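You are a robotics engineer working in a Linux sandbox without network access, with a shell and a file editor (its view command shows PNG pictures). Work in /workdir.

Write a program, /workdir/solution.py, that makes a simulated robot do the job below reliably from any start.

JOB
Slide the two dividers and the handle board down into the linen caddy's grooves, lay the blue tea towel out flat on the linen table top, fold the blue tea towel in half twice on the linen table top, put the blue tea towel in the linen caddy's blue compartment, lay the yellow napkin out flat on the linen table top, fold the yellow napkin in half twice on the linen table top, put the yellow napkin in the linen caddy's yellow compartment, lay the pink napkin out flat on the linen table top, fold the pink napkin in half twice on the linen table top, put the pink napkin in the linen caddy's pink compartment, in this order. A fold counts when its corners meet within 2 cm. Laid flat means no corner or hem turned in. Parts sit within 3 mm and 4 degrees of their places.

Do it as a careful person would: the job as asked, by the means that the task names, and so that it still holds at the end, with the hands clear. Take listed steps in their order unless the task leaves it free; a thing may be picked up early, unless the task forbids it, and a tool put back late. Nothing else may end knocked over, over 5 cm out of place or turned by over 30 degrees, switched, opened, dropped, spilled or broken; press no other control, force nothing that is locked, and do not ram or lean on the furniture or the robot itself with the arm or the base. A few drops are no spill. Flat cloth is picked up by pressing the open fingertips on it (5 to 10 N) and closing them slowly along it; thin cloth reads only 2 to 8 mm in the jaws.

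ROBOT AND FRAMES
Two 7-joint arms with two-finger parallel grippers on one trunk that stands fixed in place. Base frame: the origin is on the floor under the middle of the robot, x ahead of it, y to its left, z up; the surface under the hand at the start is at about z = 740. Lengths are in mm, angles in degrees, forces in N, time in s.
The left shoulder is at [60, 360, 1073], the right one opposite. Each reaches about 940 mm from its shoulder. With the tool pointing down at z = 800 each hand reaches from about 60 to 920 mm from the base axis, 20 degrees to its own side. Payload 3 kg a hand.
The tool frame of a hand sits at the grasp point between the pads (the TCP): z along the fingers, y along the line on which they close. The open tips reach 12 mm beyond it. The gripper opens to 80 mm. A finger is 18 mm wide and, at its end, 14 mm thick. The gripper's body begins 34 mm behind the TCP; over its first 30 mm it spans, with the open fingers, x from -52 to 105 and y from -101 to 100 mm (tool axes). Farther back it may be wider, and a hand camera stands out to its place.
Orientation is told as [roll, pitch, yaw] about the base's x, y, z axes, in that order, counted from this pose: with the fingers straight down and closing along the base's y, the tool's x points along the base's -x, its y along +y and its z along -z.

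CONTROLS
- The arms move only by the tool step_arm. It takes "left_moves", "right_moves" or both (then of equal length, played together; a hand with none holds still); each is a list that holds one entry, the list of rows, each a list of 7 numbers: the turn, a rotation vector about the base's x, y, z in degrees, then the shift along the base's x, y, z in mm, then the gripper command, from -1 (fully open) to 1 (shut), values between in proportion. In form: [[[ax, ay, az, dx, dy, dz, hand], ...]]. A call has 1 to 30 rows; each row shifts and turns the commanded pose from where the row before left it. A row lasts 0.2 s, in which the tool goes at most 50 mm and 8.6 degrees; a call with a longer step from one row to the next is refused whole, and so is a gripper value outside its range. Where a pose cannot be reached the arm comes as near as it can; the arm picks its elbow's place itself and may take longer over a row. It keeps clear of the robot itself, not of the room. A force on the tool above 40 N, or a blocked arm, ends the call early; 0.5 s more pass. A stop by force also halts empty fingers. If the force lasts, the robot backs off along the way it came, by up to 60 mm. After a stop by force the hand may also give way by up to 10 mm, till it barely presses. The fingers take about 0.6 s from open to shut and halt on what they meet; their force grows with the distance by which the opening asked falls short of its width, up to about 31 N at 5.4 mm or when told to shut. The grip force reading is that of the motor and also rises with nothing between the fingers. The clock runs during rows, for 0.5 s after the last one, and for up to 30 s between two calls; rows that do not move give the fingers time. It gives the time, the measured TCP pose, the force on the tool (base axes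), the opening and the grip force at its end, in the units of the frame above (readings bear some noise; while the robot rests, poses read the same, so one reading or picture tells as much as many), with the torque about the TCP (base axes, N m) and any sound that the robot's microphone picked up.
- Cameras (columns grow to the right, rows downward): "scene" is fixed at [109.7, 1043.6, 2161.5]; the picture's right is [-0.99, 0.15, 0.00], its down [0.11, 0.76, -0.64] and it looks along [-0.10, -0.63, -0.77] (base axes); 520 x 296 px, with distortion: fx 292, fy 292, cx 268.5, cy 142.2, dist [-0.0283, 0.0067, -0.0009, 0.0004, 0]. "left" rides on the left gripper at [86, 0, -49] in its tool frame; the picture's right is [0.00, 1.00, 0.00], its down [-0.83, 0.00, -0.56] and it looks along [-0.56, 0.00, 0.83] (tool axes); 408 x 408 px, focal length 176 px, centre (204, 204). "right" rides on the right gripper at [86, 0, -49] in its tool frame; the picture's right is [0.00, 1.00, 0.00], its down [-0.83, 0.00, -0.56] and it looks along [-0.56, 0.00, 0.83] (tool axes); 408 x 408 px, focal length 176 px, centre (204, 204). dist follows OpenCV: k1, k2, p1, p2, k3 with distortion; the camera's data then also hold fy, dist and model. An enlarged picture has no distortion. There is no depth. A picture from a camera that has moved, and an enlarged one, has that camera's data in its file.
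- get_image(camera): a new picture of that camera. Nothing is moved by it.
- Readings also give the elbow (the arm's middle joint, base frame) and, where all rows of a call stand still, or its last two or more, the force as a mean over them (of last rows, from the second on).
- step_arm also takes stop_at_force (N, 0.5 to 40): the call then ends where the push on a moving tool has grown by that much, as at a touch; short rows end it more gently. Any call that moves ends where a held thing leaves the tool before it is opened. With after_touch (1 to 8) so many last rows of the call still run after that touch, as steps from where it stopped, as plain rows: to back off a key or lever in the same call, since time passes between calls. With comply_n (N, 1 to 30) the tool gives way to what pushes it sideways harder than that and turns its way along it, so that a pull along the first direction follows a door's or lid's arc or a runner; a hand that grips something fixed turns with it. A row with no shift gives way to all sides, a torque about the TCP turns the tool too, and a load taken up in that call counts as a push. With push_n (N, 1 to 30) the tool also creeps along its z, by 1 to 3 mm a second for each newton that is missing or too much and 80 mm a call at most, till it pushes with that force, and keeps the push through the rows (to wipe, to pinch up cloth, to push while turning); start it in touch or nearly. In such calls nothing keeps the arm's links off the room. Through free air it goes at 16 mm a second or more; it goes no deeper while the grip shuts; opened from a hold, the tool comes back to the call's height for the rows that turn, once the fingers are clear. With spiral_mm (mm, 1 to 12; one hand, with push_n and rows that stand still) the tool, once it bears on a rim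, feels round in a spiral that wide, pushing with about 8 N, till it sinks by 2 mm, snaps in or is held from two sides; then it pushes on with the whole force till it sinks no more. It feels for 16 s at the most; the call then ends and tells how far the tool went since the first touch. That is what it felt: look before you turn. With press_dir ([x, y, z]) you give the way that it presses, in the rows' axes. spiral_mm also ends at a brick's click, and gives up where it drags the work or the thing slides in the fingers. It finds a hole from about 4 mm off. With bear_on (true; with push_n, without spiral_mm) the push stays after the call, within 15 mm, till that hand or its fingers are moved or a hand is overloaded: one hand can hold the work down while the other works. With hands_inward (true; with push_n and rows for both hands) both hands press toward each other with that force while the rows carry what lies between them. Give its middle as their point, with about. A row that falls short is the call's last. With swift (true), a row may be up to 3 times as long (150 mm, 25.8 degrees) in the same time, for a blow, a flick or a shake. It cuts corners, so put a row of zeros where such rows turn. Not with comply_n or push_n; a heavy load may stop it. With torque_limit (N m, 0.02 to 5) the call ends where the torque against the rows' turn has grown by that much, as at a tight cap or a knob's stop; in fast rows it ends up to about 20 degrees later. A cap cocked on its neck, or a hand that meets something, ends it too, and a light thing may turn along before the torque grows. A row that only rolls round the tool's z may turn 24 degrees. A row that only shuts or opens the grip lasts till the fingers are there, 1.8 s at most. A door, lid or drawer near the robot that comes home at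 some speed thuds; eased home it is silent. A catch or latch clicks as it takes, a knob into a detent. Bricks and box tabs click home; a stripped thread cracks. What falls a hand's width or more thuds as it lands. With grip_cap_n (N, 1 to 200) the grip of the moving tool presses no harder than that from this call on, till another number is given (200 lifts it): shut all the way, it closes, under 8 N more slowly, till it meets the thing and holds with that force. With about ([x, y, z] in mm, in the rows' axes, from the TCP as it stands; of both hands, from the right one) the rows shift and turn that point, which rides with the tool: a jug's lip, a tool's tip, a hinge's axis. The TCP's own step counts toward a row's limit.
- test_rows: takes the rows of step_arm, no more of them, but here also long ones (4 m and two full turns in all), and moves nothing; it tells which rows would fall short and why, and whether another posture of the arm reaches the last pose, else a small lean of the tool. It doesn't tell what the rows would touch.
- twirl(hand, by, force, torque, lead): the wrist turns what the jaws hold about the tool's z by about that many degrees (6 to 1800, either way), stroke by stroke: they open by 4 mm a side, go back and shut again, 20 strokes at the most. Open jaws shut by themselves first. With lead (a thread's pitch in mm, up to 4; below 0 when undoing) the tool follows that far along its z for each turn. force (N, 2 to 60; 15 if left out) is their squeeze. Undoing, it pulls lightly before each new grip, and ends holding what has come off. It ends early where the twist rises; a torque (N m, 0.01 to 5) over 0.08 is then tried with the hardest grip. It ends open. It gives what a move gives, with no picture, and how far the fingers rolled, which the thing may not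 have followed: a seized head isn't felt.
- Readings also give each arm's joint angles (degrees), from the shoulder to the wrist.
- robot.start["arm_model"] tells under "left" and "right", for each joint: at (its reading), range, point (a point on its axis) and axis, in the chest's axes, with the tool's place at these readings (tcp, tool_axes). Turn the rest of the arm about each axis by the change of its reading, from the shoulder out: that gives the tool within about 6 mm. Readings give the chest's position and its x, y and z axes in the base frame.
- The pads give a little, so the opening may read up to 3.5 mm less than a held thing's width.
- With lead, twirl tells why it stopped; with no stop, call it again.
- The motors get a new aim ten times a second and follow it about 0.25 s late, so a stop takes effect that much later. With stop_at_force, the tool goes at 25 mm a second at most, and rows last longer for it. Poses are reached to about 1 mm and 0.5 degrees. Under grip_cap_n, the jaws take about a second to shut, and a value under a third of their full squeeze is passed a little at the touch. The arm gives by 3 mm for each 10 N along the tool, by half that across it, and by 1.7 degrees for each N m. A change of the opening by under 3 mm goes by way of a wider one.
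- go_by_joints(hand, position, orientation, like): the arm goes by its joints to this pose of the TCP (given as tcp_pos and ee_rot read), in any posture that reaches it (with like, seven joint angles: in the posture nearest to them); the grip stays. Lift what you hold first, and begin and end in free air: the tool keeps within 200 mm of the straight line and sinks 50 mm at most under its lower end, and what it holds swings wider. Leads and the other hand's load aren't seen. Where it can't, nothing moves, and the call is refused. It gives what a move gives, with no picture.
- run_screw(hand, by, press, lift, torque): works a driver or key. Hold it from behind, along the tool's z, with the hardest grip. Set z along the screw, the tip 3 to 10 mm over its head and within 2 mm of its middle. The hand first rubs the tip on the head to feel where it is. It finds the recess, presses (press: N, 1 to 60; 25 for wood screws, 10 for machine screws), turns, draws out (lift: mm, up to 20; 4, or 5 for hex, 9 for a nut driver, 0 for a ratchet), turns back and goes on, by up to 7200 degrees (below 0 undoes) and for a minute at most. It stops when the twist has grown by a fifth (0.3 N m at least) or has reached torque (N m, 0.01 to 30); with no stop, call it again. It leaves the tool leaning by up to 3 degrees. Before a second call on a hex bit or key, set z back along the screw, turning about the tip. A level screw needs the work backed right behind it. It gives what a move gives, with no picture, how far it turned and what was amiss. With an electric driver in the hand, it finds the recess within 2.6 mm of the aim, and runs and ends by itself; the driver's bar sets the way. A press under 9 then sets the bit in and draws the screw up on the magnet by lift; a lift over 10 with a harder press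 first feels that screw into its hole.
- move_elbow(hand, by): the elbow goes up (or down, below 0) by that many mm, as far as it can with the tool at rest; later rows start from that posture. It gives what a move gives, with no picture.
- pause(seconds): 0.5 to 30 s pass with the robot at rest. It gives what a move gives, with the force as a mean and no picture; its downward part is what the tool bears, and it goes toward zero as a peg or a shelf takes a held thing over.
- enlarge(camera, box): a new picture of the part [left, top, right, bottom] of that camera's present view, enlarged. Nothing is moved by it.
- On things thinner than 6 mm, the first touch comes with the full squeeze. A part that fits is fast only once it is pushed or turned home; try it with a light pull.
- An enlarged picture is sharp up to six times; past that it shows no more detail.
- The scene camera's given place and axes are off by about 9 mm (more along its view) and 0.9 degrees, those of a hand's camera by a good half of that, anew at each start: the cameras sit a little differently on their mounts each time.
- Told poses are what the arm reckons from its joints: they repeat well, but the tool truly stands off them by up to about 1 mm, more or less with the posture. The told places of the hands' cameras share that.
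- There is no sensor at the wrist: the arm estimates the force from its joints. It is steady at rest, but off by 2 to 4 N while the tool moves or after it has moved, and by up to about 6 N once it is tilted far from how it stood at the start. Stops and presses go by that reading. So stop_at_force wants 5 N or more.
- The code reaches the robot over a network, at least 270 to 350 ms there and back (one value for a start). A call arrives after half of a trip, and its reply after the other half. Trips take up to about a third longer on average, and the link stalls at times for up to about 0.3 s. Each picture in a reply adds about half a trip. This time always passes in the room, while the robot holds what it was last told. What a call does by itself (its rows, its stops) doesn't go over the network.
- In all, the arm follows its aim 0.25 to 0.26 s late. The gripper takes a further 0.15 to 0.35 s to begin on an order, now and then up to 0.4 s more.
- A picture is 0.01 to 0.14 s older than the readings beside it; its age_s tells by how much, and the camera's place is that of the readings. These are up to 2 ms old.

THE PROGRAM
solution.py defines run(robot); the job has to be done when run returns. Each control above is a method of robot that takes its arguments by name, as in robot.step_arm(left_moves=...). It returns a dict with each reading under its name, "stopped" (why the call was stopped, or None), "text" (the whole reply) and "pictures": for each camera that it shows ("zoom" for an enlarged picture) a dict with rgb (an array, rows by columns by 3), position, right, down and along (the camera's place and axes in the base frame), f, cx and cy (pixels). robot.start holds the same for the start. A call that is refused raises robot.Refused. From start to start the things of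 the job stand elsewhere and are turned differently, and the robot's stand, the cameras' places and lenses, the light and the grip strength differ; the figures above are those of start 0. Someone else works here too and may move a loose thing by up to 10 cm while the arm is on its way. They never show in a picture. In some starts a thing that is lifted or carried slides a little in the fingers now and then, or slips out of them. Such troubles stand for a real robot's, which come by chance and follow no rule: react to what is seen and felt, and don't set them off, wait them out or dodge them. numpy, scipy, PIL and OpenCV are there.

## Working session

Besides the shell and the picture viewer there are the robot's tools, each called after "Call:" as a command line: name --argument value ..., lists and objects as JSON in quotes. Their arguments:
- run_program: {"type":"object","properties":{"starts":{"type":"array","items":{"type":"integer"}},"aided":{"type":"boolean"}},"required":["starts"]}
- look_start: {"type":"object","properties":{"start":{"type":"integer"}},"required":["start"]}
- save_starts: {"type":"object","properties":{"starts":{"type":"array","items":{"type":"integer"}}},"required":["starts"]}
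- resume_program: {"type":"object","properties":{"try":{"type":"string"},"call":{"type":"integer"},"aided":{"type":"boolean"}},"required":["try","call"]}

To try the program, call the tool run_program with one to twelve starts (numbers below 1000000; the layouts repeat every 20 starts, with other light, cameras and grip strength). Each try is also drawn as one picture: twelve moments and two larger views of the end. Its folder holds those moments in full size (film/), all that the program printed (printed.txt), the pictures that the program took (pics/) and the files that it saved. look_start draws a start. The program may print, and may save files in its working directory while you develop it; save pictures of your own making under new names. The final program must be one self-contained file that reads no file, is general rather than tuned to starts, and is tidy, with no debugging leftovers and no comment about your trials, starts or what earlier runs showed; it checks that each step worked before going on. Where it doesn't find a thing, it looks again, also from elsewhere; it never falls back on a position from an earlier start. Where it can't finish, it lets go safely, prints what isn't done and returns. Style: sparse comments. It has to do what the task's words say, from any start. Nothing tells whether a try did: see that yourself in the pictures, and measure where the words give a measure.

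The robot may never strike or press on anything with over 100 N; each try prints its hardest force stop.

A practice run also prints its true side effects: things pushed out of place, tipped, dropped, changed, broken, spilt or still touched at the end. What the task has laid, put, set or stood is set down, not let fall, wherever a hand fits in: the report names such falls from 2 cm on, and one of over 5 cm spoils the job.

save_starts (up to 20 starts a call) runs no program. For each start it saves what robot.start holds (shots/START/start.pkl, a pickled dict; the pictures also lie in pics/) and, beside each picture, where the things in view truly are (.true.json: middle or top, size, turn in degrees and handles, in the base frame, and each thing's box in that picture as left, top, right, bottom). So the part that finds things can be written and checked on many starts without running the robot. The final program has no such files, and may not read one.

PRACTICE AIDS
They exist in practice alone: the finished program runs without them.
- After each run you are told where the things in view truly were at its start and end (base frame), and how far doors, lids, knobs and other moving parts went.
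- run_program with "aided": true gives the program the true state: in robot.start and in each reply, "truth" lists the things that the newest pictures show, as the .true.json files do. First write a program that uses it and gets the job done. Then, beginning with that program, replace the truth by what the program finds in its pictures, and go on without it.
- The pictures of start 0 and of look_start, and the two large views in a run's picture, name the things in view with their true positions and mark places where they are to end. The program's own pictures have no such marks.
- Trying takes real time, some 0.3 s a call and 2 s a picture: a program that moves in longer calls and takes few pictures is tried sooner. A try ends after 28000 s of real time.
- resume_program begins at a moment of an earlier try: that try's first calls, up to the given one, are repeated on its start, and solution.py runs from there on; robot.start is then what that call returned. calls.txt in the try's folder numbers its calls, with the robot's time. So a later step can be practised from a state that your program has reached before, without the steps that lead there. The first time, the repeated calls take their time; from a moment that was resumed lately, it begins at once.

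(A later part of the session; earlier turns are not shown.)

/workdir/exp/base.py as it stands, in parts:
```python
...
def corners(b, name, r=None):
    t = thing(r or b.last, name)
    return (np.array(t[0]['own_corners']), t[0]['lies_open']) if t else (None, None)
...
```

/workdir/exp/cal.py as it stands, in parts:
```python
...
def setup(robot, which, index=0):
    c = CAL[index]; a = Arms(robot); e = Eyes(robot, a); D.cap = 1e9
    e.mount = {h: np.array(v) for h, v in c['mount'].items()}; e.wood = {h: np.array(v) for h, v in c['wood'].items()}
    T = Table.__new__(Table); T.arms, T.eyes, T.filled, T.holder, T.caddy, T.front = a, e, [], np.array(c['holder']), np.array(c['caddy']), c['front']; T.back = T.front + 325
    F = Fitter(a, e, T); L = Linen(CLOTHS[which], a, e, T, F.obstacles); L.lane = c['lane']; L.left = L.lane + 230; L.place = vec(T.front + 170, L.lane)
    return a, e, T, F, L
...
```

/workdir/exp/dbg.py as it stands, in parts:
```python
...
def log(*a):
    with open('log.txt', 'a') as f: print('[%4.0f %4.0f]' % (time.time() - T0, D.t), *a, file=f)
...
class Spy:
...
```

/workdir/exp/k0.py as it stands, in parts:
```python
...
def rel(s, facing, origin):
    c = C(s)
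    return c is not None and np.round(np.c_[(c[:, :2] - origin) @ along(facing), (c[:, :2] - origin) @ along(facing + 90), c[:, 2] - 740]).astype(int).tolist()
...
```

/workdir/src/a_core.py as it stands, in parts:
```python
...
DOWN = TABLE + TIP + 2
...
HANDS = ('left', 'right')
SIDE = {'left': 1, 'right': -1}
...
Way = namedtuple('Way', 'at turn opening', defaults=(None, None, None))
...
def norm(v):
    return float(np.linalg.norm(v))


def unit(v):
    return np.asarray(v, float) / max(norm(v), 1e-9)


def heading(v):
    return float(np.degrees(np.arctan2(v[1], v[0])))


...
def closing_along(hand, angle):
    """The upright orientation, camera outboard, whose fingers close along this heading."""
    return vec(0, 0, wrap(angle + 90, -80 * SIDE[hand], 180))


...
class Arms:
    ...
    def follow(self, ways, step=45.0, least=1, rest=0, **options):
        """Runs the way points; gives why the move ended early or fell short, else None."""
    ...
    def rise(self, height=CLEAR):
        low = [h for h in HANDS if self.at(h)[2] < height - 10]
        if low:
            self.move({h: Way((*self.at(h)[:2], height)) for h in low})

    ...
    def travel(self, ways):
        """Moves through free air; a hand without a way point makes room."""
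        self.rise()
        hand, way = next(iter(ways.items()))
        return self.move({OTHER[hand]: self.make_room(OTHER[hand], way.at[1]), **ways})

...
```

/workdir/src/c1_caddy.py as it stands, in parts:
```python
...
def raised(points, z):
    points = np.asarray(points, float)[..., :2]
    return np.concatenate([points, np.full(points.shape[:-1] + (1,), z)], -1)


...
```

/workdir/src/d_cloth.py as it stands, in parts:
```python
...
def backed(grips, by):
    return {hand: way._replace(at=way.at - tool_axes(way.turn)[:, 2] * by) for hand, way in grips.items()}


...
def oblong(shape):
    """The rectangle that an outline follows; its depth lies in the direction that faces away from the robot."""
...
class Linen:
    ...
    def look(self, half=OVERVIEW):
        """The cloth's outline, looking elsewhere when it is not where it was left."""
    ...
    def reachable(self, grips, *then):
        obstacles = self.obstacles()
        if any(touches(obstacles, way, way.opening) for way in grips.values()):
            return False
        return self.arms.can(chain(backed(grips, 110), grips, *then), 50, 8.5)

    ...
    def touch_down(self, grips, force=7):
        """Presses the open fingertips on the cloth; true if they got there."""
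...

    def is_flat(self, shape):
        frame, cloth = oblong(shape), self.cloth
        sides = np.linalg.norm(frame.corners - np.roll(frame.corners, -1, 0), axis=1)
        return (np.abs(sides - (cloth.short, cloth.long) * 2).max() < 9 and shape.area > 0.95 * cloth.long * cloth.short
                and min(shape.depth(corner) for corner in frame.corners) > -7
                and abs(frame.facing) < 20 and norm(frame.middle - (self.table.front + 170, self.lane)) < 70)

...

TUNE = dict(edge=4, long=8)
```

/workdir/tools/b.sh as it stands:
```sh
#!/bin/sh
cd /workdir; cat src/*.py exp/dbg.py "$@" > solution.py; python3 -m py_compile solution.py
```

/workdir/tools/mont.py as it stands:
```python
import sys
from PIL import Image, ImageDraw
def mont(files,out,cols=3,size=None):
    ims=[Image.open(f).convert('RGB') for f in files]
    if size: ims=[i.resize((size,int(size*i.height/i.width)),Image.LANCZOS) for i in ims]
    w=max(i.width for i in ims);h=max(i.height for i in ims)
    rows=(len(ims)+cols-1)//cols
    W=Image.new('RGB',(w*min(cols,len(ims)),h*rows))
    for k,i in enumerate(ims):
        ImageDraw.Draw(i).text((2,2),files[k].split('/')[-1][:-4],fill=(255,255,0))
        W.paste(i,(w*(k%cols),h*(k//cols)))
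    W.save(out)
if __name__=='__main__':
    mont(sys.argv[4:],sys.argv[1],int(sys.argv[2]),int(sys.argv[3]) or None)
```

```bash
cd /workdir; for s in 189 185 182 191 180 183 187; do echo "== $s"; grep -E "FLAT|FOLD|STOW|station|STOP|REACH|FAILED|Trace|rror|clasp False" runs/059_start$s/log.txt | cut -c7-175 | sed 's/, /,/g'; done
```

```text
== 189
 230] STOP stopped in row 4 (left hand): the force on the tool passed its limit at 40 N (the readings ['left_moves','right_moves','push_n'] [([403.9,362.6,754.4],[-
 233] STOP stopped in row 1 (left hand): the force on the tool passed its limit at 40 N (the readings ['left_moves','right_moves','push_n'] [([404.9,362.1,754.5],[-
 259] REACH left  (row 1: joint 4 at its end (1 is at the shoulder); short by 37.0 mm and 0.0 degrees) [245.4,328.3,781.1]
 328] REACH right (row 13: the arm would meet the other arm; short by 42.0 mm and 6.0 degrees) [287.0,141.5,893.9]
 376] REACH left  (row 1: joint 4 at its end (1 is at the shoulder); short by 28.0 mm and 0.0 degrees) [246.3,307.7,791.3]
 390] FLAT mid [396. 147.] f -1 d 257 w 394 [258. 395. 256. 393.] [-3. -5. -2. -1.] true [383,254,395,254,462,467] [[-130,189,18],[-126,-194,3],[128,-194,4]
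 444] REACH left  (row 2: the arm would meet the other arm; short by 7.0 mm and 0.0 degrees) [500.2,294.4,785.2]
 446] REACH left  (row 2: the arm would meet the other arm; short by 14.0 mm and 0.0 degrees) [499.5,293.9,846.4]
 453] FOLD True mid [403. 198.] f -1 d 259 w 201 [-2. -2.  1. -1.] true [8,255,7,256,258,253] [[-131,-90,1],[-128,-96,6],[127,-97,5],[125,-92,1]]
 457]  station 20 [ 90. -50.]
 479]  station 20 [ 90. -50.]
 518] FOLD True mid [406.  20.] f -0 d 120 w 202 [-5.  0. -1. -4.] true [49,30,6,28,29,31] [[22,-89,10],[69,-90,25],[49,-96,3],[49,-90,1]]
 525]  station 20 [20.]
 544]  station 20 [20.]
 581] STOW True [17,27,4,36,37,26] [[-80,98,26],[-74,103,11],[-47,104,10],[-48,100,9]] caddy [ 525.1 -248.2   -0.3]
== 185
 203] FLAT mid [526.  82.] f 1 d 259 w 393 [259. 392. 259. 393.] [-3. -3. -2. -4.] true [391,252,391,254,468,463] [[132,194,2],[126,-197,1],[-126,-197,5],[
 249] FOLD True mid [529. 154.] f 1 d 261 w 201 [-2. -7. -1. -2.] true [6,252,7,252,257,247] [[129,-95,1],[124,-99,2],[-128,-94,6],[-123,-93,1]]
 259]  station 38 [ 91. -51.]
 277]  station 38 [ 91. -51.]
 311] FOLD True mid [568.  22.] f 3 d 134 w 204 [-4. -2. -8. -2.] true [2,7,9,11,8,9] [[58,-91,1],[57,-93,2],[62,-97,5],[54,-99,8]]
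 318]  station 38 [20.]
 335]  station 38 [20.]
 370] STOW True [2,8,5,10,9,8] [[-61,99,9],[-61,101,10],[-65,106,14],[-60,106,16]] caddy [ 677.6 -294.6    0.6]
== 182
 266] FLAT mid [479.  18.] f -1 d 258 w 392 [258. 393. 258. 390.] [-3. -3. -2. -1.] true [391,255,392,257,468,467] [[-130,195,2],[-123,-196,2],[132,-194,1],
 310] FOLD True mid [484.  55.] f -0 d 261 w 203 [-3. -4.  0. -1.] true [6,254,3,256,258,252] [[-130,-97,1],[-126,-100,5],[128,-97,3],[126,-96,1]]
 319]  station 38 [ 91. -51.]
 338]  station 38 [ 91. -51.]
 364] FOLD True mid [511.  19.] f -1 d 136 w 202 [-3. -1. -2. -2.] true [6,18,3,19,17,19] [[68,-95,7],[69,-97,1],[51,-95,3],[50,-93,1]]
 373]  station 38 [20.]
 391]  station 38 [20.]
 428] STOW True [4,19,3,21,18,21] [[-68,107,13],[-69,108,9],[-50,106,11],[-48,104,9]] caddy [ 625.3 -446.6   -0.5]
== 191
 261] FLAT mid [528.  16.] f 1 d 258 w 393 [257. 393. 258. 392.] [-2. -3. -2. -1.] true [391,255,393,258,467,470] [[-129,197,4],[-126,-194,2],[129,-193,1],
 309] FOLD True mid [534.  55.] f -0 d 264 w 200 [ -9. -10. -15.  -2.] true [15,255,16,256,268,243] [[-136,-92,1],[-123,-100,3],[132,-88,1],[120,-99,1]]
 318]  station 38 [ 90. -50.]
 334]  station 38 [ 90. -50.]
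 362] FOLD True mid [563.  20.] f -0 d 136 w 202 [-1. -3.  1. -2.] true [8,13,16,28,15,23] [[70,-91,5],[67,-97,1],[56,-90,1],[44,-100,1]]
 369]  station 38 [20.]
 387]  station 38 [20.]
 424] STOW True [8,13,17,30,16,25] [[-67,108,15],[-63,112,10],[-52,105,9],[-38,115,9]] caddy [ 675.4 -446.8   -0.1]
== 180
 225] FLAT mid [551.   1.] f -1 d 255 w 250 [256. 247. 255. 254.] [-3. -2. -0. -3.] true [256,252,252,250,356,359] [[128,126,1],[-128,128,1],[-125,-124,1],
 264] FOLD True mid [524.  45.] f 0 d 257 w 127 [-2. -3.  1. -1.] true [257,7,251,6,253,255] [[127,-55,1],[-130,-57,2],[-126,-63,2],[125,-60,3]]
 275]  station 38 [20.]
 288]  station 38 [20.]
 318] FOLD True mid [571.  25.] f -0 d 143 w 130 [-3. -3. -3. -6.] true [25,8,31,4,31,24] [[40,-58,1],[64,-63,2],[71,-60,1],[40,-62,2]]
 326]  station 38 [20.]
 342]  station 38 [20.]
 377] STOW True [29,3,31,2,32,28] [[-36,68,9],[-65,71,10],[-68,70,9],[-37,70,10]] caddy [ 676.  -395.7    0.1]
== 183
 310] FLAT mid [500.  -5.] f 1 d 257 w 254 [258. 253. 256. 255.] [-4. -3. -4. -3.] true [255,253,249,255,361,354] [[129,-128,1],[125,127,1],[-128,127,3],[-
 352] FOLD True mid [475.  44.] f -0 d 258 w 129 [-5. -2. -1. -1.] true [3,254,4,252,255,251] [[127,-63,2],[126,-60,1],[-128,-61,1],[-125,-60,4]]
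 359]  station 38 [20.]
 372]  station 38 [20.]
 397] FOLD True mid [513.  22.] f -1 d 132 w 131 [-3. -3. -5. -1.] true [2,19,9,17,18,18] [[49,-61,2],[48,-59,1],[65,-60,10],[66,-60,1]]
 405]  station 38 [20.]
 423]  station 38 [20.]
 456] STOW True [2,22,9,18,19,20] [[-46,70,11],[-44,70,10],[-64,68,18],[-64,68,9]] caddy [ 625.1 -396.    -0.4]
== 187
 240] REACH right (row 12: the arm is stretched; short by 18.0 mm and 3.0 degrees) [640.1,80.4,1128.0]
 294] STOP stopped in row 4 (left hand): the held thing left the tool; the commanded pose is now the  ['left_moves','right_moves','push_n'] 
 359] REACH right (row 9: the arm is stretched; short by 6.0 mm and 1.0 degrees) [654.5,53.9,1140.0]
 389] REACH right (row 11: the arm is stretched; short by 6.0 mm and 1.0 degrees) [652.8,55.6,1140.7]
 535] FLAT mid [529.  -3.] f 1 d 258 w 252 [258. 251. 258. 252.] [-6. -5. -5. -6.] true [248,246,253,248,354,349] [[-123,126,2],[125,122,11],[128,-124,1],[
 575] FAILED too long
```

```bash
cd /workdir; cat tools/res.py tools/rows.py | cut -c1-200; for s in 190 181 193; do echo "== $s"; grep -vE "grasp .* no|poise" runs/059_start$s/log.txt | cut -c8-120 | sed 's/, /,/g; s/  */ /g' | awk '{printf "%s |", $0} END {print ""}' | sed -E 's/[0-9]+\] //g' | cut -c1-1900; done; python3 tools/mont.py view/a.png 10 190 $(ls runs/059_start190/v*.png | head -10) $(ls runs/059_start181/v*.png | head -10) $(ls runs/059_start193/v*.png | head -20)
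```

```text
import sys, pickle, glob, numpy as np, re
# res.py runs... : writes exp/cal.py with the calibration of these runs, picked by the nearest caddy/robot state
out = []
for d in sys.argv[1:]:
    c = pickle.load(open(d + '/cal.pkl', 'rb')); txt = open(d + '/log.txt').read()
    lane = int(re.findall(r'LANE \w+ (-?\d+)', txt)[-1])
    out.append(dict(mount={h: np.round(v, 3).tolist() for h, v in c['mount'].items()}, wood={h: np.round(v, 3).tolist() for h, v in c['wood'].items()}, caddy=np.round(c['caddy'], 2).tolist(), front=fl
open('exp/cal.py', 'w').write('CAL = %r\n' % out + '''
def setup(robot, which, index=0):
    c = CAL[index]; a = Arms(robot); e = Eyes(robot, a); D.cap = 1e9
    e.mount = {h: np.array(v) for h, v in c['mount'].items()}; e.wood = {h: np.array(v) for h, v in c['wood'].items()}
    T = Table.__new__(Table); T.arms, T.eyes, T.filled, T.holder, T.caddy, T.front = a, e, [], np.array(c['holder']), np.array(c['caddy']), c['front']; T.back = T.front + 325
    F = Fitter(a, e, T); L = Linen(CLOTHS[which], a, e, T, F.obstacles); L.lane = c['lane']; L.left = L.lane + 230; L.place = vec(T.front + 170, L.lane)
    return a, e, T, F, L
def snap(e, hand, points, name):
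    v = e.close_up(hand, points); cv2.imwrite('s%03d_%s.png' % (D.n, name), np.ascontiguousarray(v.rgb[..., ::-1])); return v
''')
import sys,glob,cv2,numpy as np
# rows.py RUNGLOB width maxcols [skip rows, count]: one row of v*.png per run
W=int(sys.argv[2]); n=int(sys.argv[3]); H=int(W*.78); ds=sorted(glob.glob(sys.argv[1]))
if len(sys.argv)>4: ds=ds[int(sys.argv[4]):][:int(sys.argv[5])]
rows=[]
for d in ds:
    ims=[cv2.resize(cv2.imread(f),(W,H),interpolation=cv2.INTER_AREA) for f in sorted(glob.glob(d+'/v*.png'))][-n:]
    rows.append(np.hstack(ims+[np.zeros((H,W,3),np.uint8)]*(n-len(ims))))
cv2.imwrite('view/a.png',np.vstack(rows))
== 190
 layout 10 | STOP stopped in row 2 (right hand): the force on the tool passed its limit at 40 N (the reading ['right_move |LANE pink 0 right -266 front 425 |look 7 pink area 0.37 open 0.36 |trail |STOP stopped in row 1 (left hand): the held thing left the tool; the commanded pose is now the ['left_moves |pinch True [('l',2.5,-35,757)] [(7,755.2)] |look 8 pink area 0.31 open 0.3 |grasp 0.1 191 OK |pinch True [('l',2.2,-27,754),('r',2.0,152,755)] [(7,754.3),(7,754.6)] |spread |taut 218 [2.2,2.|look 9 pink area 0.25 open 0.24 |grasp 0.09 189 OK |STOP stopped in row 5 (right hand): the held thing left the tool; the commanded pose is now the ['left_moves |pinch True [('l',2.2,-105,758),('r',3.5,74,760)] [(6,755.1),(6,756.8)] |spread |taut 218 [2.2,3.|look 10 pink area 0.51 open 0.5 |grasp 0.83 143 whole edge OK |pinch True [('l',2.8,-87,755),('r',3.8,92,755)] [(8,754.5),(6,754.6)] |smooth |taut 155 [2.8,3.|STOP stopped in row 3 (right hand): the force on the tool passed its limit at 40 N (the reading ['left_moves |REACH right (row 10: the arm is stretched; short by 10.0 mm and 0.0 degrees) [693.1,-0.2,1142.|FAILED the pink napkin is not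 to be seen |END |
== 181
 layout 1 | LANE yellow 0 right -220 front 276 | look 7 yellow area 0.35 open 0.36 | trail |pinch True [('l',2.5,-41,755)] [(7,754.2)] |look 8 yellow area 0.29 open 0.29 |trail |pinch True [('r',2.1,77,755)] [(7,754.4)] |look 9 yellow area 0.43 open 0.43 |grasp 0.04 290 OK |pinch True [('l',1.6,-147,755),('r',2.1,92,755)] [(6,754.2),(7,754.1)] |spread |taut 298 [1.6,2.|look 10 yellow area 0.46 open 0.47 |grasp 0.19 342 OK |pinch True [('l',1.8,-29,756),('r',2.1,30,756)] [(5,755.3),(7,755.9)] |spread |taut 308 [1.8,2.|look 11 yellow area 0.34 open 0.36 |grasp 0.17 189 whole edge OK |pinch True [('l',4.1,-87,754),('r',3.0,92,755)] [(7,754.4),(6,754.5)] |smooth |taut 192 [3.9,2.|STOP stopped in row 2 (right hand): the force on the tool passed its limit at 40 N (the reading ['left_moves |REACH right (row 11: the arm is stretched; short by 33.0 mm and 1.0 degrees) [676.4,27.5,1139.|FAILED the yellow napkin is not to be seen |END |
== 193
 layout 13 | LANE yellow 79 right -116 front 323 | look 7 yellow area 0.32 open 0.33 | trail |pinch True [('l',2.1,-51,754)] [(6,753.8)] |look 8 yellow area 0.30 open 0.3 |grasp 0.53 148 edge OK |pinch True [('l',2.4,-101,755),('r',2.4,78,757)] [(6,754.3),(6,754.5)] |spread |taut 166 [2.4,1.|look 9 yellow area 0.47 open 0.47 |grasp 0.06 239 OK |pinch True [('l',2.8,-142,756),('r',2.1,37,754)] [(6,754.2),(6,753.7)] |spread |taut 220 [2.8,2.|look 10 yellow area 0.48 open 0.48 |grasp 0.04 255 OK |pinch True [('l',2.1,-142,755),('r',2.1,37,754)] [(8,754.3),(7,753.7)] |spread |taut 252 [2.1,2.|look 11 yellow area 0.39 open 0.4 |grasp 0.15 153 OK |pinch True [('l',3.8,-139,757),('r',2.1,40,755)] [(6,755.4),(8,754.8)] |spread |taut 111 [3.1,2.|look 12 yellow area 0.58 open 0.58 |grasp 1.87 186 whole edge OK |pinch True [('l',2.1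,-176,755),('r',2.1,3,755)] [(7,755.2),(8,754.8)] |smooth |taut 166 [2.1,2.|look 13 yellow area 0.91 open 0.88 |not flat mid [470. 94.] f 2 d 257 w 226 [260. 231. 254. 221.] [ -4. -2. -26. 1.] true [202,207,256,19 |grasp 2.99 256 whole edge OK |pinch True [('l',2.1,-179,754),('r',2.1,0,754)] [(7,754.2),(7,753.8)] |smooth |taut 220 [2.1,2.|look 14 yellow area 1.01 open 0.98 |not flat mid [482. 77.] f -3 d 257 w 253 [258. 250. 256. 256.] [ -4. -3. -35. -3.] true [210,218,252,2 |grasp 1.19 253 whole edge OK |pinch True [('l',2.1,-92,754),('r',2.1,87,754)] [(10,754.1),(7,753.9)] |smooth |taut 220 [2.1,2.|look 15 yellow area 1.01 open 0.96 |not flat mid [502. 77.] f 1 d 257 w 253 [257. 248. 257. 257.] [ -4. -3. -34. -4.] true [209,219,253,25 |grasp 1.21 253 whole edge OK |pinch True [('l',2.1,-88,755),('r',2.1,91,754)] [(7,754.0),(7,753.9)] |smooth |taut 223 [2.1,2.|look 16 yellow area 1.01 open 0.97 |not flat mid [503. 80.] f -1 d 257 w 252 [258. 246. 257. 257.] [ -3. -3. -33. -5.] true [208,218,254,2 |grasp 1.13 252 whole edge OK |pinch True [('l',2.1,-9
```

View /workdir/view/a.png

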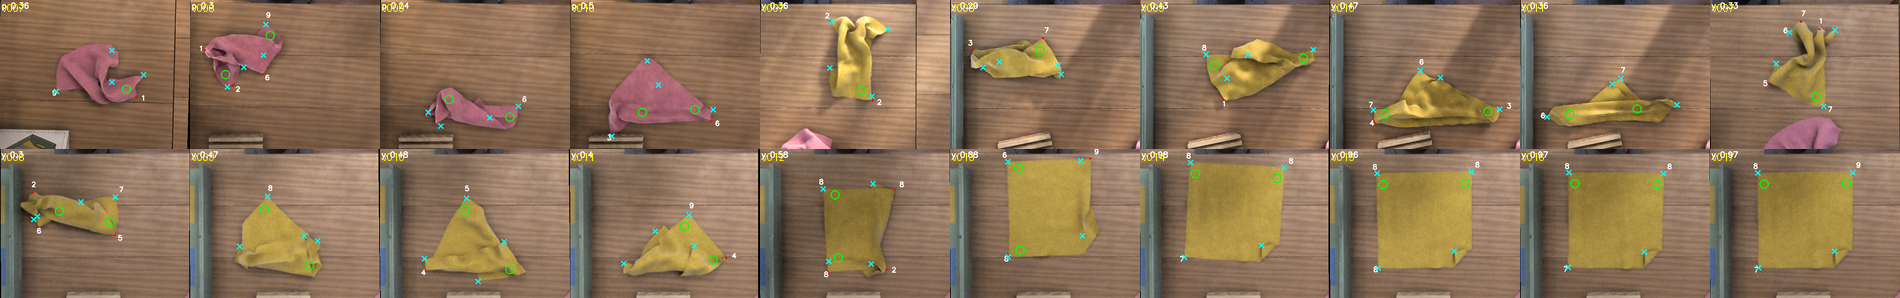

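```bash
cd /workdir; for s in 180 183 187 195; do echo "== $s"; grep -E "look|spread|smooth|trail|put_down|pinch False|grasp.*OK" runs/059_start$s/log.txt | cut -c8-60 | sed -E 's/ *[0-9]+\] +//; s/look [0-9]+ [a-z]+ area ([0-9.]+).*/\n\1/; s/grasp //; s/ OK//; s/ edge/E/;s/pinch False.*/MISS/' | tr '\n' ' ' | tr -s ' '; echo; done; python3 tools/mont.py view/a.png 9 215 $(ls runs/059_start180/v*.png | head -5) $(ls runs/059_start183/v*.png | head -8) $(ls runs/059_start187/v*.png | head -15) $(ls runs/059_start195/v*.png | head -17)
```

```text
== 180
 0.33 trail 0.39 0.24 221 E spread 0.68 3.24 252 wholeE smooth 1.02 0.52 0.29 
== 183
 0.34 trail 0.42 0.03 259 spread 0.50 2.21 140 wholeE smooth 0.94 0.97 172 E spread 0.92 1.89 251 wholeE smooth 1.04 0.53 0.27 
== 187
 0.29 trail 0.38 trail 0.39 0.05 251 spread 0.40 0.11 265 MISS 0.42 0.12 208 spread 0.42 0.08 219 spread 0.40 0.04 242 MISS 0.40 0.04 244 MISS 0.42 0.03 229 spread 0.78 1.22 175 wholeE smooth 0.87 3.02 256 wholeE smooth 1.03 
== 195
 0.41 trail MISS 0.43 trail MISS 0.43 trail MISS 0.45 trail MISS 0.45 trail 0.34 0.18 263 spread 0.39 0.07 216 spread 0.87 2.72 248 wholeE smooth 1.01 2.14 250 wholeE smooth 1.02 2.66 257 wholeE smooth 1.02 2.52 251 wholeE smooth 1.02 2.95 254 wholeE smooth 
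```

View /workdir/view/a.png

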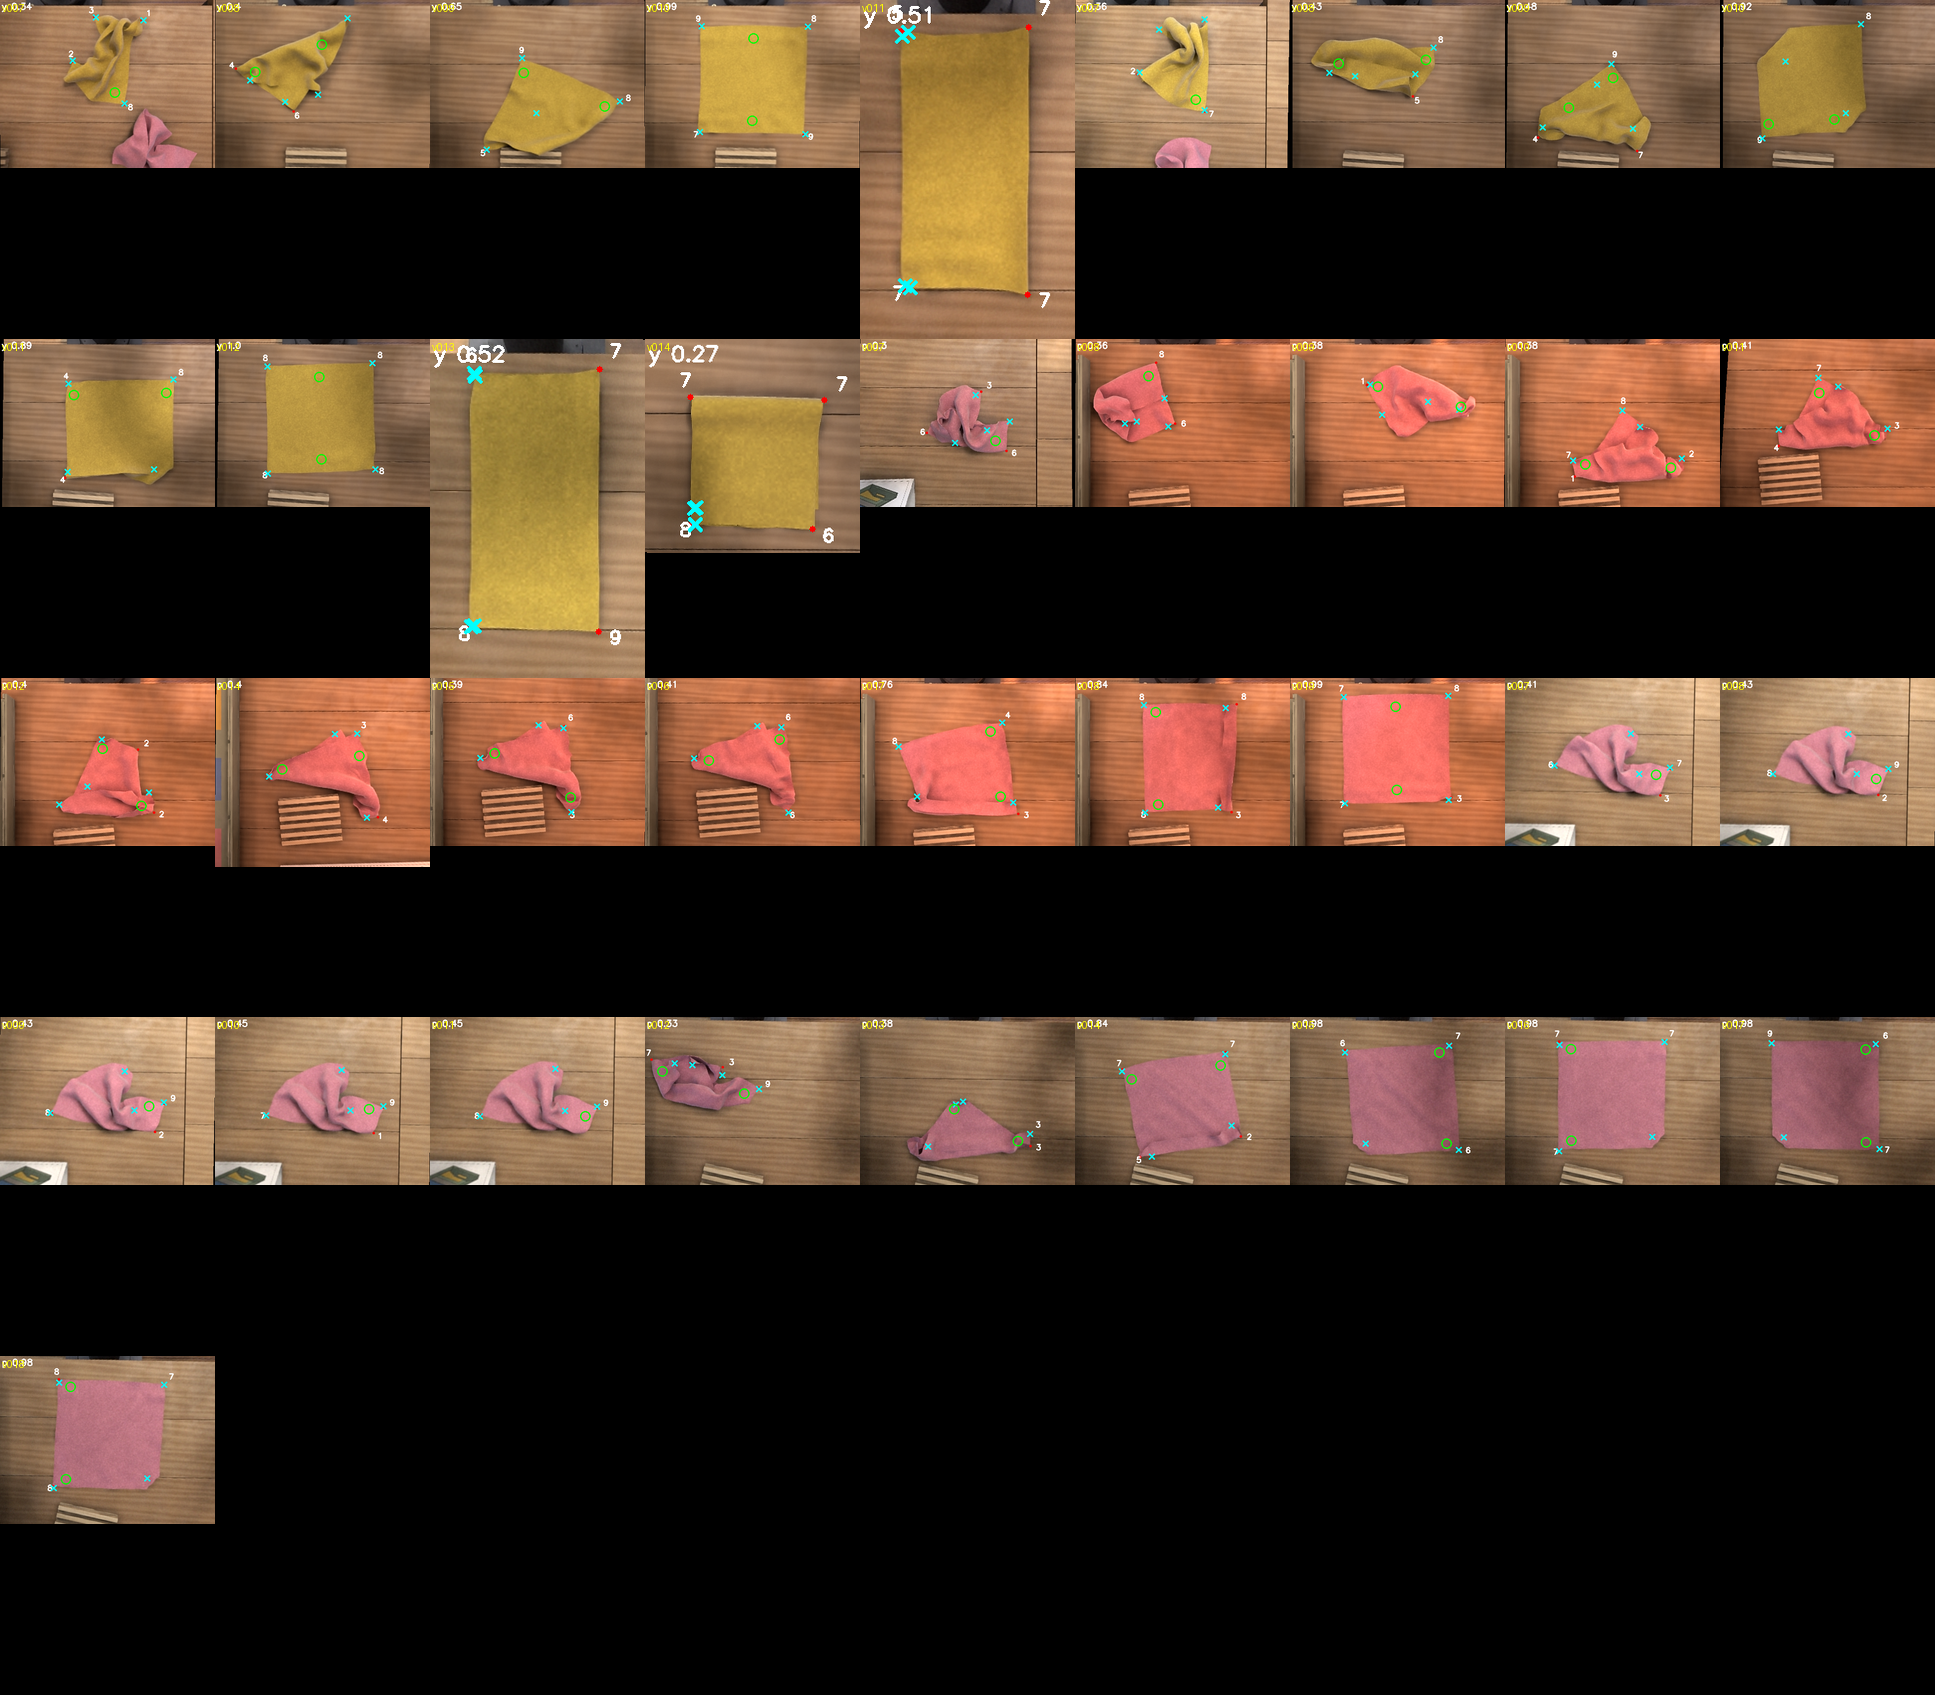

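```bash
cd /workdir; grep -E "MISS|pinch False|NO TOUCH|STOP" runs/059_start195/log.txt runs/059_start187/log.txt | cut -c15-17,34-190 | head -12; python3 tools/res.py runs/040_start164 runs/059_start193 runs/059_start195 runs/059_start180 runs/059_start182 runs/059_start189; for s in 193 195 180 182 189; do echo $s $(grep enlarge runs/059_start$s/calls.txt | awk '{printf "%s@%d ", $1, $2}'); done
python3 - <<'E'
s = open('src/d_cloth.py').read()
def rep(a, b):
    global s
    assert a in s, a
    s = s.replace(a, b)
rep('''    def is_flat(self, shape):''', '''    def turn_out(self, shape, corner):
        """Opens a turned-in corner: one fingertip pins the cloth while the other strokes outwards over the crease."""
        arms = self.arms
        crease = shape.points[np.linalg.norm(shape.points - corner, axis=1).argmin()]
        depth = norm(crease - corner)
        outward = unit(unit(corner - shape.middle) + (corner - crease) / 12)
        pin, stroke = crease - outward * (depth + 22), min(78, 1.6 * depth + 30)
        for hand in sorted(HANDS, key=lambda h: -SIDE[h] * corner[1]):
            grip = {hand: Way(raised(pin, DOWN - 1), closing_along(hand, heading(outward)), 4)}
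            arms.travel(backed(grip, 110))
            if self.reachable(grip, {hand: Way(grip[hand].at + raised(outward, 0) * stroke / 2)}):
                if self.touch_down(grip, TUNE['iron']):
                    at = arms.at(hand)
                    arms.follow({hand: [Way(at + raised(outward, 0) * (w - 4) / 2, None, w) for w in np.arange(10, stroke, 6)]}, rest=2)
                return arms.rise()

    def is_flat(self, shape):''')
rep("TUNE = dict(edge=4, long=8)", "TUNE = dict(edge=4, long=8, iron=5)")
open('src/d_cloth.py', 'w').write(s)
E
cat > exp/n4.py <<'E'
def run(robot):
    robot = Spy(robot); front = {8: 0}
    y = robot.start['truth'] if 'truth' in robot.start else None
    idx, which = (1, 1) if robot.start['time_s'] < TSPLIT else (2, 2)
    a, e, T, F, L = setup(robot, which, idx)
    for i in range(3):
        sh = L.look(); fr = oblong(sh); d = [sh.depth(c) for c in fr.corners]; log('depths', np.round(d), rel(L, fr.facing, fr.middle))
        if i == 2 or min(d) > -4.5: break
        L.turn_out(sh, fr.corners[int(np.argmin(d))]); log('z', a.at('left')[2], a.at('right')[2])
TSPLIT = 500
E
tools/b.sh exp/k0.py exp/cal.py exp/n4.py
```

```text
195 57] STOP stopped in row 29 (right hand): the force on the tool passed its limit at 40 N (the readin ['right_moves'] [([421.0, 568.9, 1079.6], [-0.1, -1.8, -
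195128]  pinch False [('l', 0.0, -156, 756)] [(6, 755.3)]
195157]  pinch False [('l', 0.0, -127, 755)] [(9, 754.2)]
195186]  pinch False [('l', 0.0, -2, 755)] [(6, 754.6)]
195213]  pinch False [('l', 0.0, -7, 755)] [(7, 754.5)]
195318] STOP stopped in row 5 (left hand): the held thing left the tool; the commanded pose is now the  ['left_moves', 'right_moves', 'push_n'] 
187233]  pinch False [('l', 3.1, -149, 756), ('r', 0.0, 30, 755)] [(6, 755.8), (9, 755.0)]
187294] STOP stopped in row 4 (left hand): the held thing left the tool; the commanded pose is now the  ['left_moves', 'right_moves', 'push_n'] 
187350]  pinch False [('l', 2.0, -78, 756), ('r', 0.0, 41, 755)] [(6, 755.6), (7, 754.8)]
187381]  pinch False [('l', 3.7, -97, 756), ('r', 0.0, 52, 755)] [(6, 755.2), (6, 755.4)]
193 31@85 33@87 48@114 64@156 81@202 97@241 113@279 134@330 156@384 178@434 198@476 219@520 239@562
195 34@102 36@105 49@133 64@163 79@193 94@219 111@263 128@304 144@345 165@397 186@449 208@496 229@550 251@602
180 32@87 34@89 49@126 65@170 87@225 104@264 127@318 154@377
182 22@68 24@72 45@114 47@116 64@164 84@211 105@265 123@310 146@364 173@428
189 22@65 24@68 42@115 44@118 61@158 63@160 88@214 90@216 113@273 136@322 141@333 162@390 185@453 213@518 246@581
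```

Call:
resume_program --try "059_start193" --call 178 --aided true

```text
start 193: the program ran to its end; ended at 468 s after 22 calls; force stops 0; side effects: ln divider0 on the floor; ln divider1 on the floor; ln towel on the floor; picture: runs/060_start193/film.png
truly, at the start (base frame, mm): caddy handle board middle [785.0, 74.0, 780.0], turned -90.0 degrees; white divider middle [709.0, 74.0, 765.0], turned -90.0 degrees; white divider middle [747.0, 74.0, 765.0], turned -90.0 degrees; blue tea towel middle [550.0, 156.0, 756.0], its own corners [[515.0, 211.0, 741.0], [432.0, 119.0, 741.0], [628.0, 114.0, 741.0], [572.0, 283.0, 741.0]], 41% lying open; linen table top top [674.0, 139.0, 740.0], turned -90.0 degrees; linen caddy's blue compartment top [626.0, -245.0, 748.0], turned -90.0 degrees; yellow napkin middle [474.0, 441.0, 760.0], its own corners [[392.0, 515.0, 744.0], [398.0, 393.0, 741.0], [482.0, 357.0, 741.0], [597.0, 485.0, 743.0]], 33% lying open; linen caddy's yellow compartment top [460.0, -245.0, 748.0], turned -90.0 degrees; pink napkin middle [727.0, 468.0, 753.0], its own corners [[732.0, 581.0, 741.0], [745.0, 518.0, 741.0], [721.0, 311.0, 741.0], [661.0, 522.0, 741.0]], 43% lying open; linen caddy's pink compartment top [792.0, -245.0, 748.0], turned -90.0 degrees
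truly, at the end (base frame, mm): caddy handle board middle [785.0, 73.0, 780.0], turned -90.0 degrees; white divider middle [377.0, -549.0, 3.0], turned -87.0 degrees; white divider middle [364.0, -575.0, 15.0], turned -94.0 degrees; blue tea towel middle [311.0, -588.0, 19.0], its own corners [[313.0, -653.0, 1.0], [352.0, -636.0, 13.0], [360.0, -526.0, 21.0], [236.0, -446.0, 1.0]], 28% lying open; linen table top top [674.0, 139.0, 740.0], turned -90.0 degrees; linen caddy's blue compartment top [626.0, -245.0, 748.0], turned -90.0 degrees; yellow napkin middle [535.0, 110.0, 741.0], its own corners [[664.0, -13.0, 742.0], [655.0, 235.0, 757.0], [405.0, 235.0, 741.0], [409.0, -19.0, 743.0]], 100% lying open; linen caddy's yellow compartment top [460.0, -245.0, 748.0], turned -90.0 degrees; pink napkin middle [727.0, 468.0, 753.0], its own corners [[732.0, 581.0, 741.0], [745.0, 518.0, 741.0], [721.0, 311.0, 741.0], [661.0, 522.0, 741.0]], 43% lying open; linen caddy's pink compartment top [792.0, -245.0, 748.0], turned -90.0 degrees; linen caddy middle [626.0, -245.0, 779.0], turned -90.0 degrees
```

Call:
resume_program --try "059_start195" --call 229 --aided true

```text
start 195: the program ran to its end; ended at 588 s after 22 calls; force stops 1, the hardest at 40 N; side effects: ln divider0 on the floor; ln divider1 on the floor; ln towel on the floor; picture: runs/061_start195/film.png
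truly, at the start (base frame, mm): caddy handle board middle [720.0, -61.0, 780.0], turned -102.0 degrees; white divider middle [645.0, -46.0, 765.0], turned -102.0 degrees; white divider middle [683.0, -53.0, 765.0], turned -102.0 degrees; blue tea towel middle [500.0, 7.0, 756.0], its own corners [[465.0, 61.0, 741.0], [382.0, -31.0, 741.0], [578.0, -35.0, 741.0], [522.0, 133.0, 741.0]], 41% lying open; linen table top top [624.0, -11.0, 740.0], turned -90.0 degrees; linen caddy's blue compartment top [576.0, -395.0, 748.0], turned -90.0 degrees; yellow napkin middle [412.0, 362.0, 758.0], its own corners [[324.0, 442.0, 748.0], [313.0, 318.0, 741.0], [448.0, 287.0, 743.0], [525.0, 413.0, 742.0]], 33% lying open; linen caddy's yellow compartment top [410.0, -395.0, 748.0], turned -90.0 degrees; pink napkin middle [631.0, 362.0, 754.0], its own corners [[635.0, 485.0, 741.0], [650.0, 412.0, 741.0], [630.0, 211.0, 744.0], [554.0, 392.0, 741.0]], 41% lying open; linen caddy's pink compartment top [742.0, -395.0, 748.0], turned -90.0 degrees; linen caddy middle [576.0, -395.0, 779.0], turned -90.0 degrees; slotted holder middle [683.0, -53.0, 748.0], turned -102.0 degrees; caddy leaflet middle [868.0, 50.0, 873.0], turned -90.0 degrees
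truly, at the end (base frame, mm): caddy handle board middle [726.0, -58.0, 780.0], turned -102.0 degrees; white divider middle [371.0, -707.0, 3.0], turned -90.0 degrees; white divider middle [363.0, -685.0, 9.0], turned -78.0 degrees; blue tea towel middle [204.0, -720.0, 15.0], its own corners [[278.0, -763.0, 14.0], [290.0, -843.0, 1.0], [174.0, -654.0, 1.0], [172.0, -655.0, 5.0]], 30% lying open; linen table top top [624.0, -11.0, 740.0], turned -90.0 degrees; linen caddy's blue compartment top [576.0, -395.0, 748.0], turned -90.0 degrees; yellow napkin middle [264.0, 689.0, 759.0], its own corners [[255.0, 777.0, 741.0], [258.0, 705.0, 741.0], [261.0, 718.0, 741.0], [240.0, 650.0, 741.0]], 26% lying open; linen caddy's yellow compartment top [410.0, -395.0, 748.0], turned -90.0 degrees; pink napkin middle [513.0, 61.0, 742.0], its own corners [[623.0, -71.0, 747.0], [621.0, 155.0, 741.0], [394.0, 193.0, 741.0], [386.0, -57.0, 749.0]], 98% lying open; linen caddy's pink compartment top [742.0, -395.0, 748.0], turned -90.0 degrees
```

```bash
cd /workdir; for d in $(ls -d runs/* | tail -2); do stat -c '%y' $d/log.txt | cut -c12-19; grep -v look $d/log.txt | cut -c1-150; done; python3 tools/mont.py view/a.png 6 300 $(for d in $(ls -d runs/* | tail -2); do ls $d/v*.png; done)
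```

```text
08:26:41
[ 956  436] depths [ -4.  -3. -33.  -3.] [[128, -126, 2], [85, 78, 11], [-128, 127, 1], [-127, -126, 2]]
[ 975  450] z 857.9 1079.2
[ 978  452] depths [-4. -2. -6. -2.] [[128, -126, 2], [118, 116, 24], [-126, 128, 1], [-127, -126, 2]]
[ 995  465] z 858.4 1079.3
[ 998  467] depths [-5. -2. -2. -2.] [[127, -127, 2], [124, 121, 17], [-126, 127, 1], [-128, -127, 3]]
08:48:08
[1137  551] depths [ -3.  -3. -18.  -7.] [[134, -125, 3], [100, 96, 1], [-125, 125, 1], [-118, -124, 9]]
[1161  566] z 856.2 1080.3
[1166  569] depths [ -4.  -3. -16.  -6.] [[132, -124, 3], [103, 99, 1], [-123, 126, 1], [-117, -124, 9]]
[1188  583] z 857.2 1080.2
[1193  587] depths [ -4.  -5. -18.  -6.] [[122, -123, 7], [105, 102, 1], [-124, 124, 1], [-115, -126, 9]]
```

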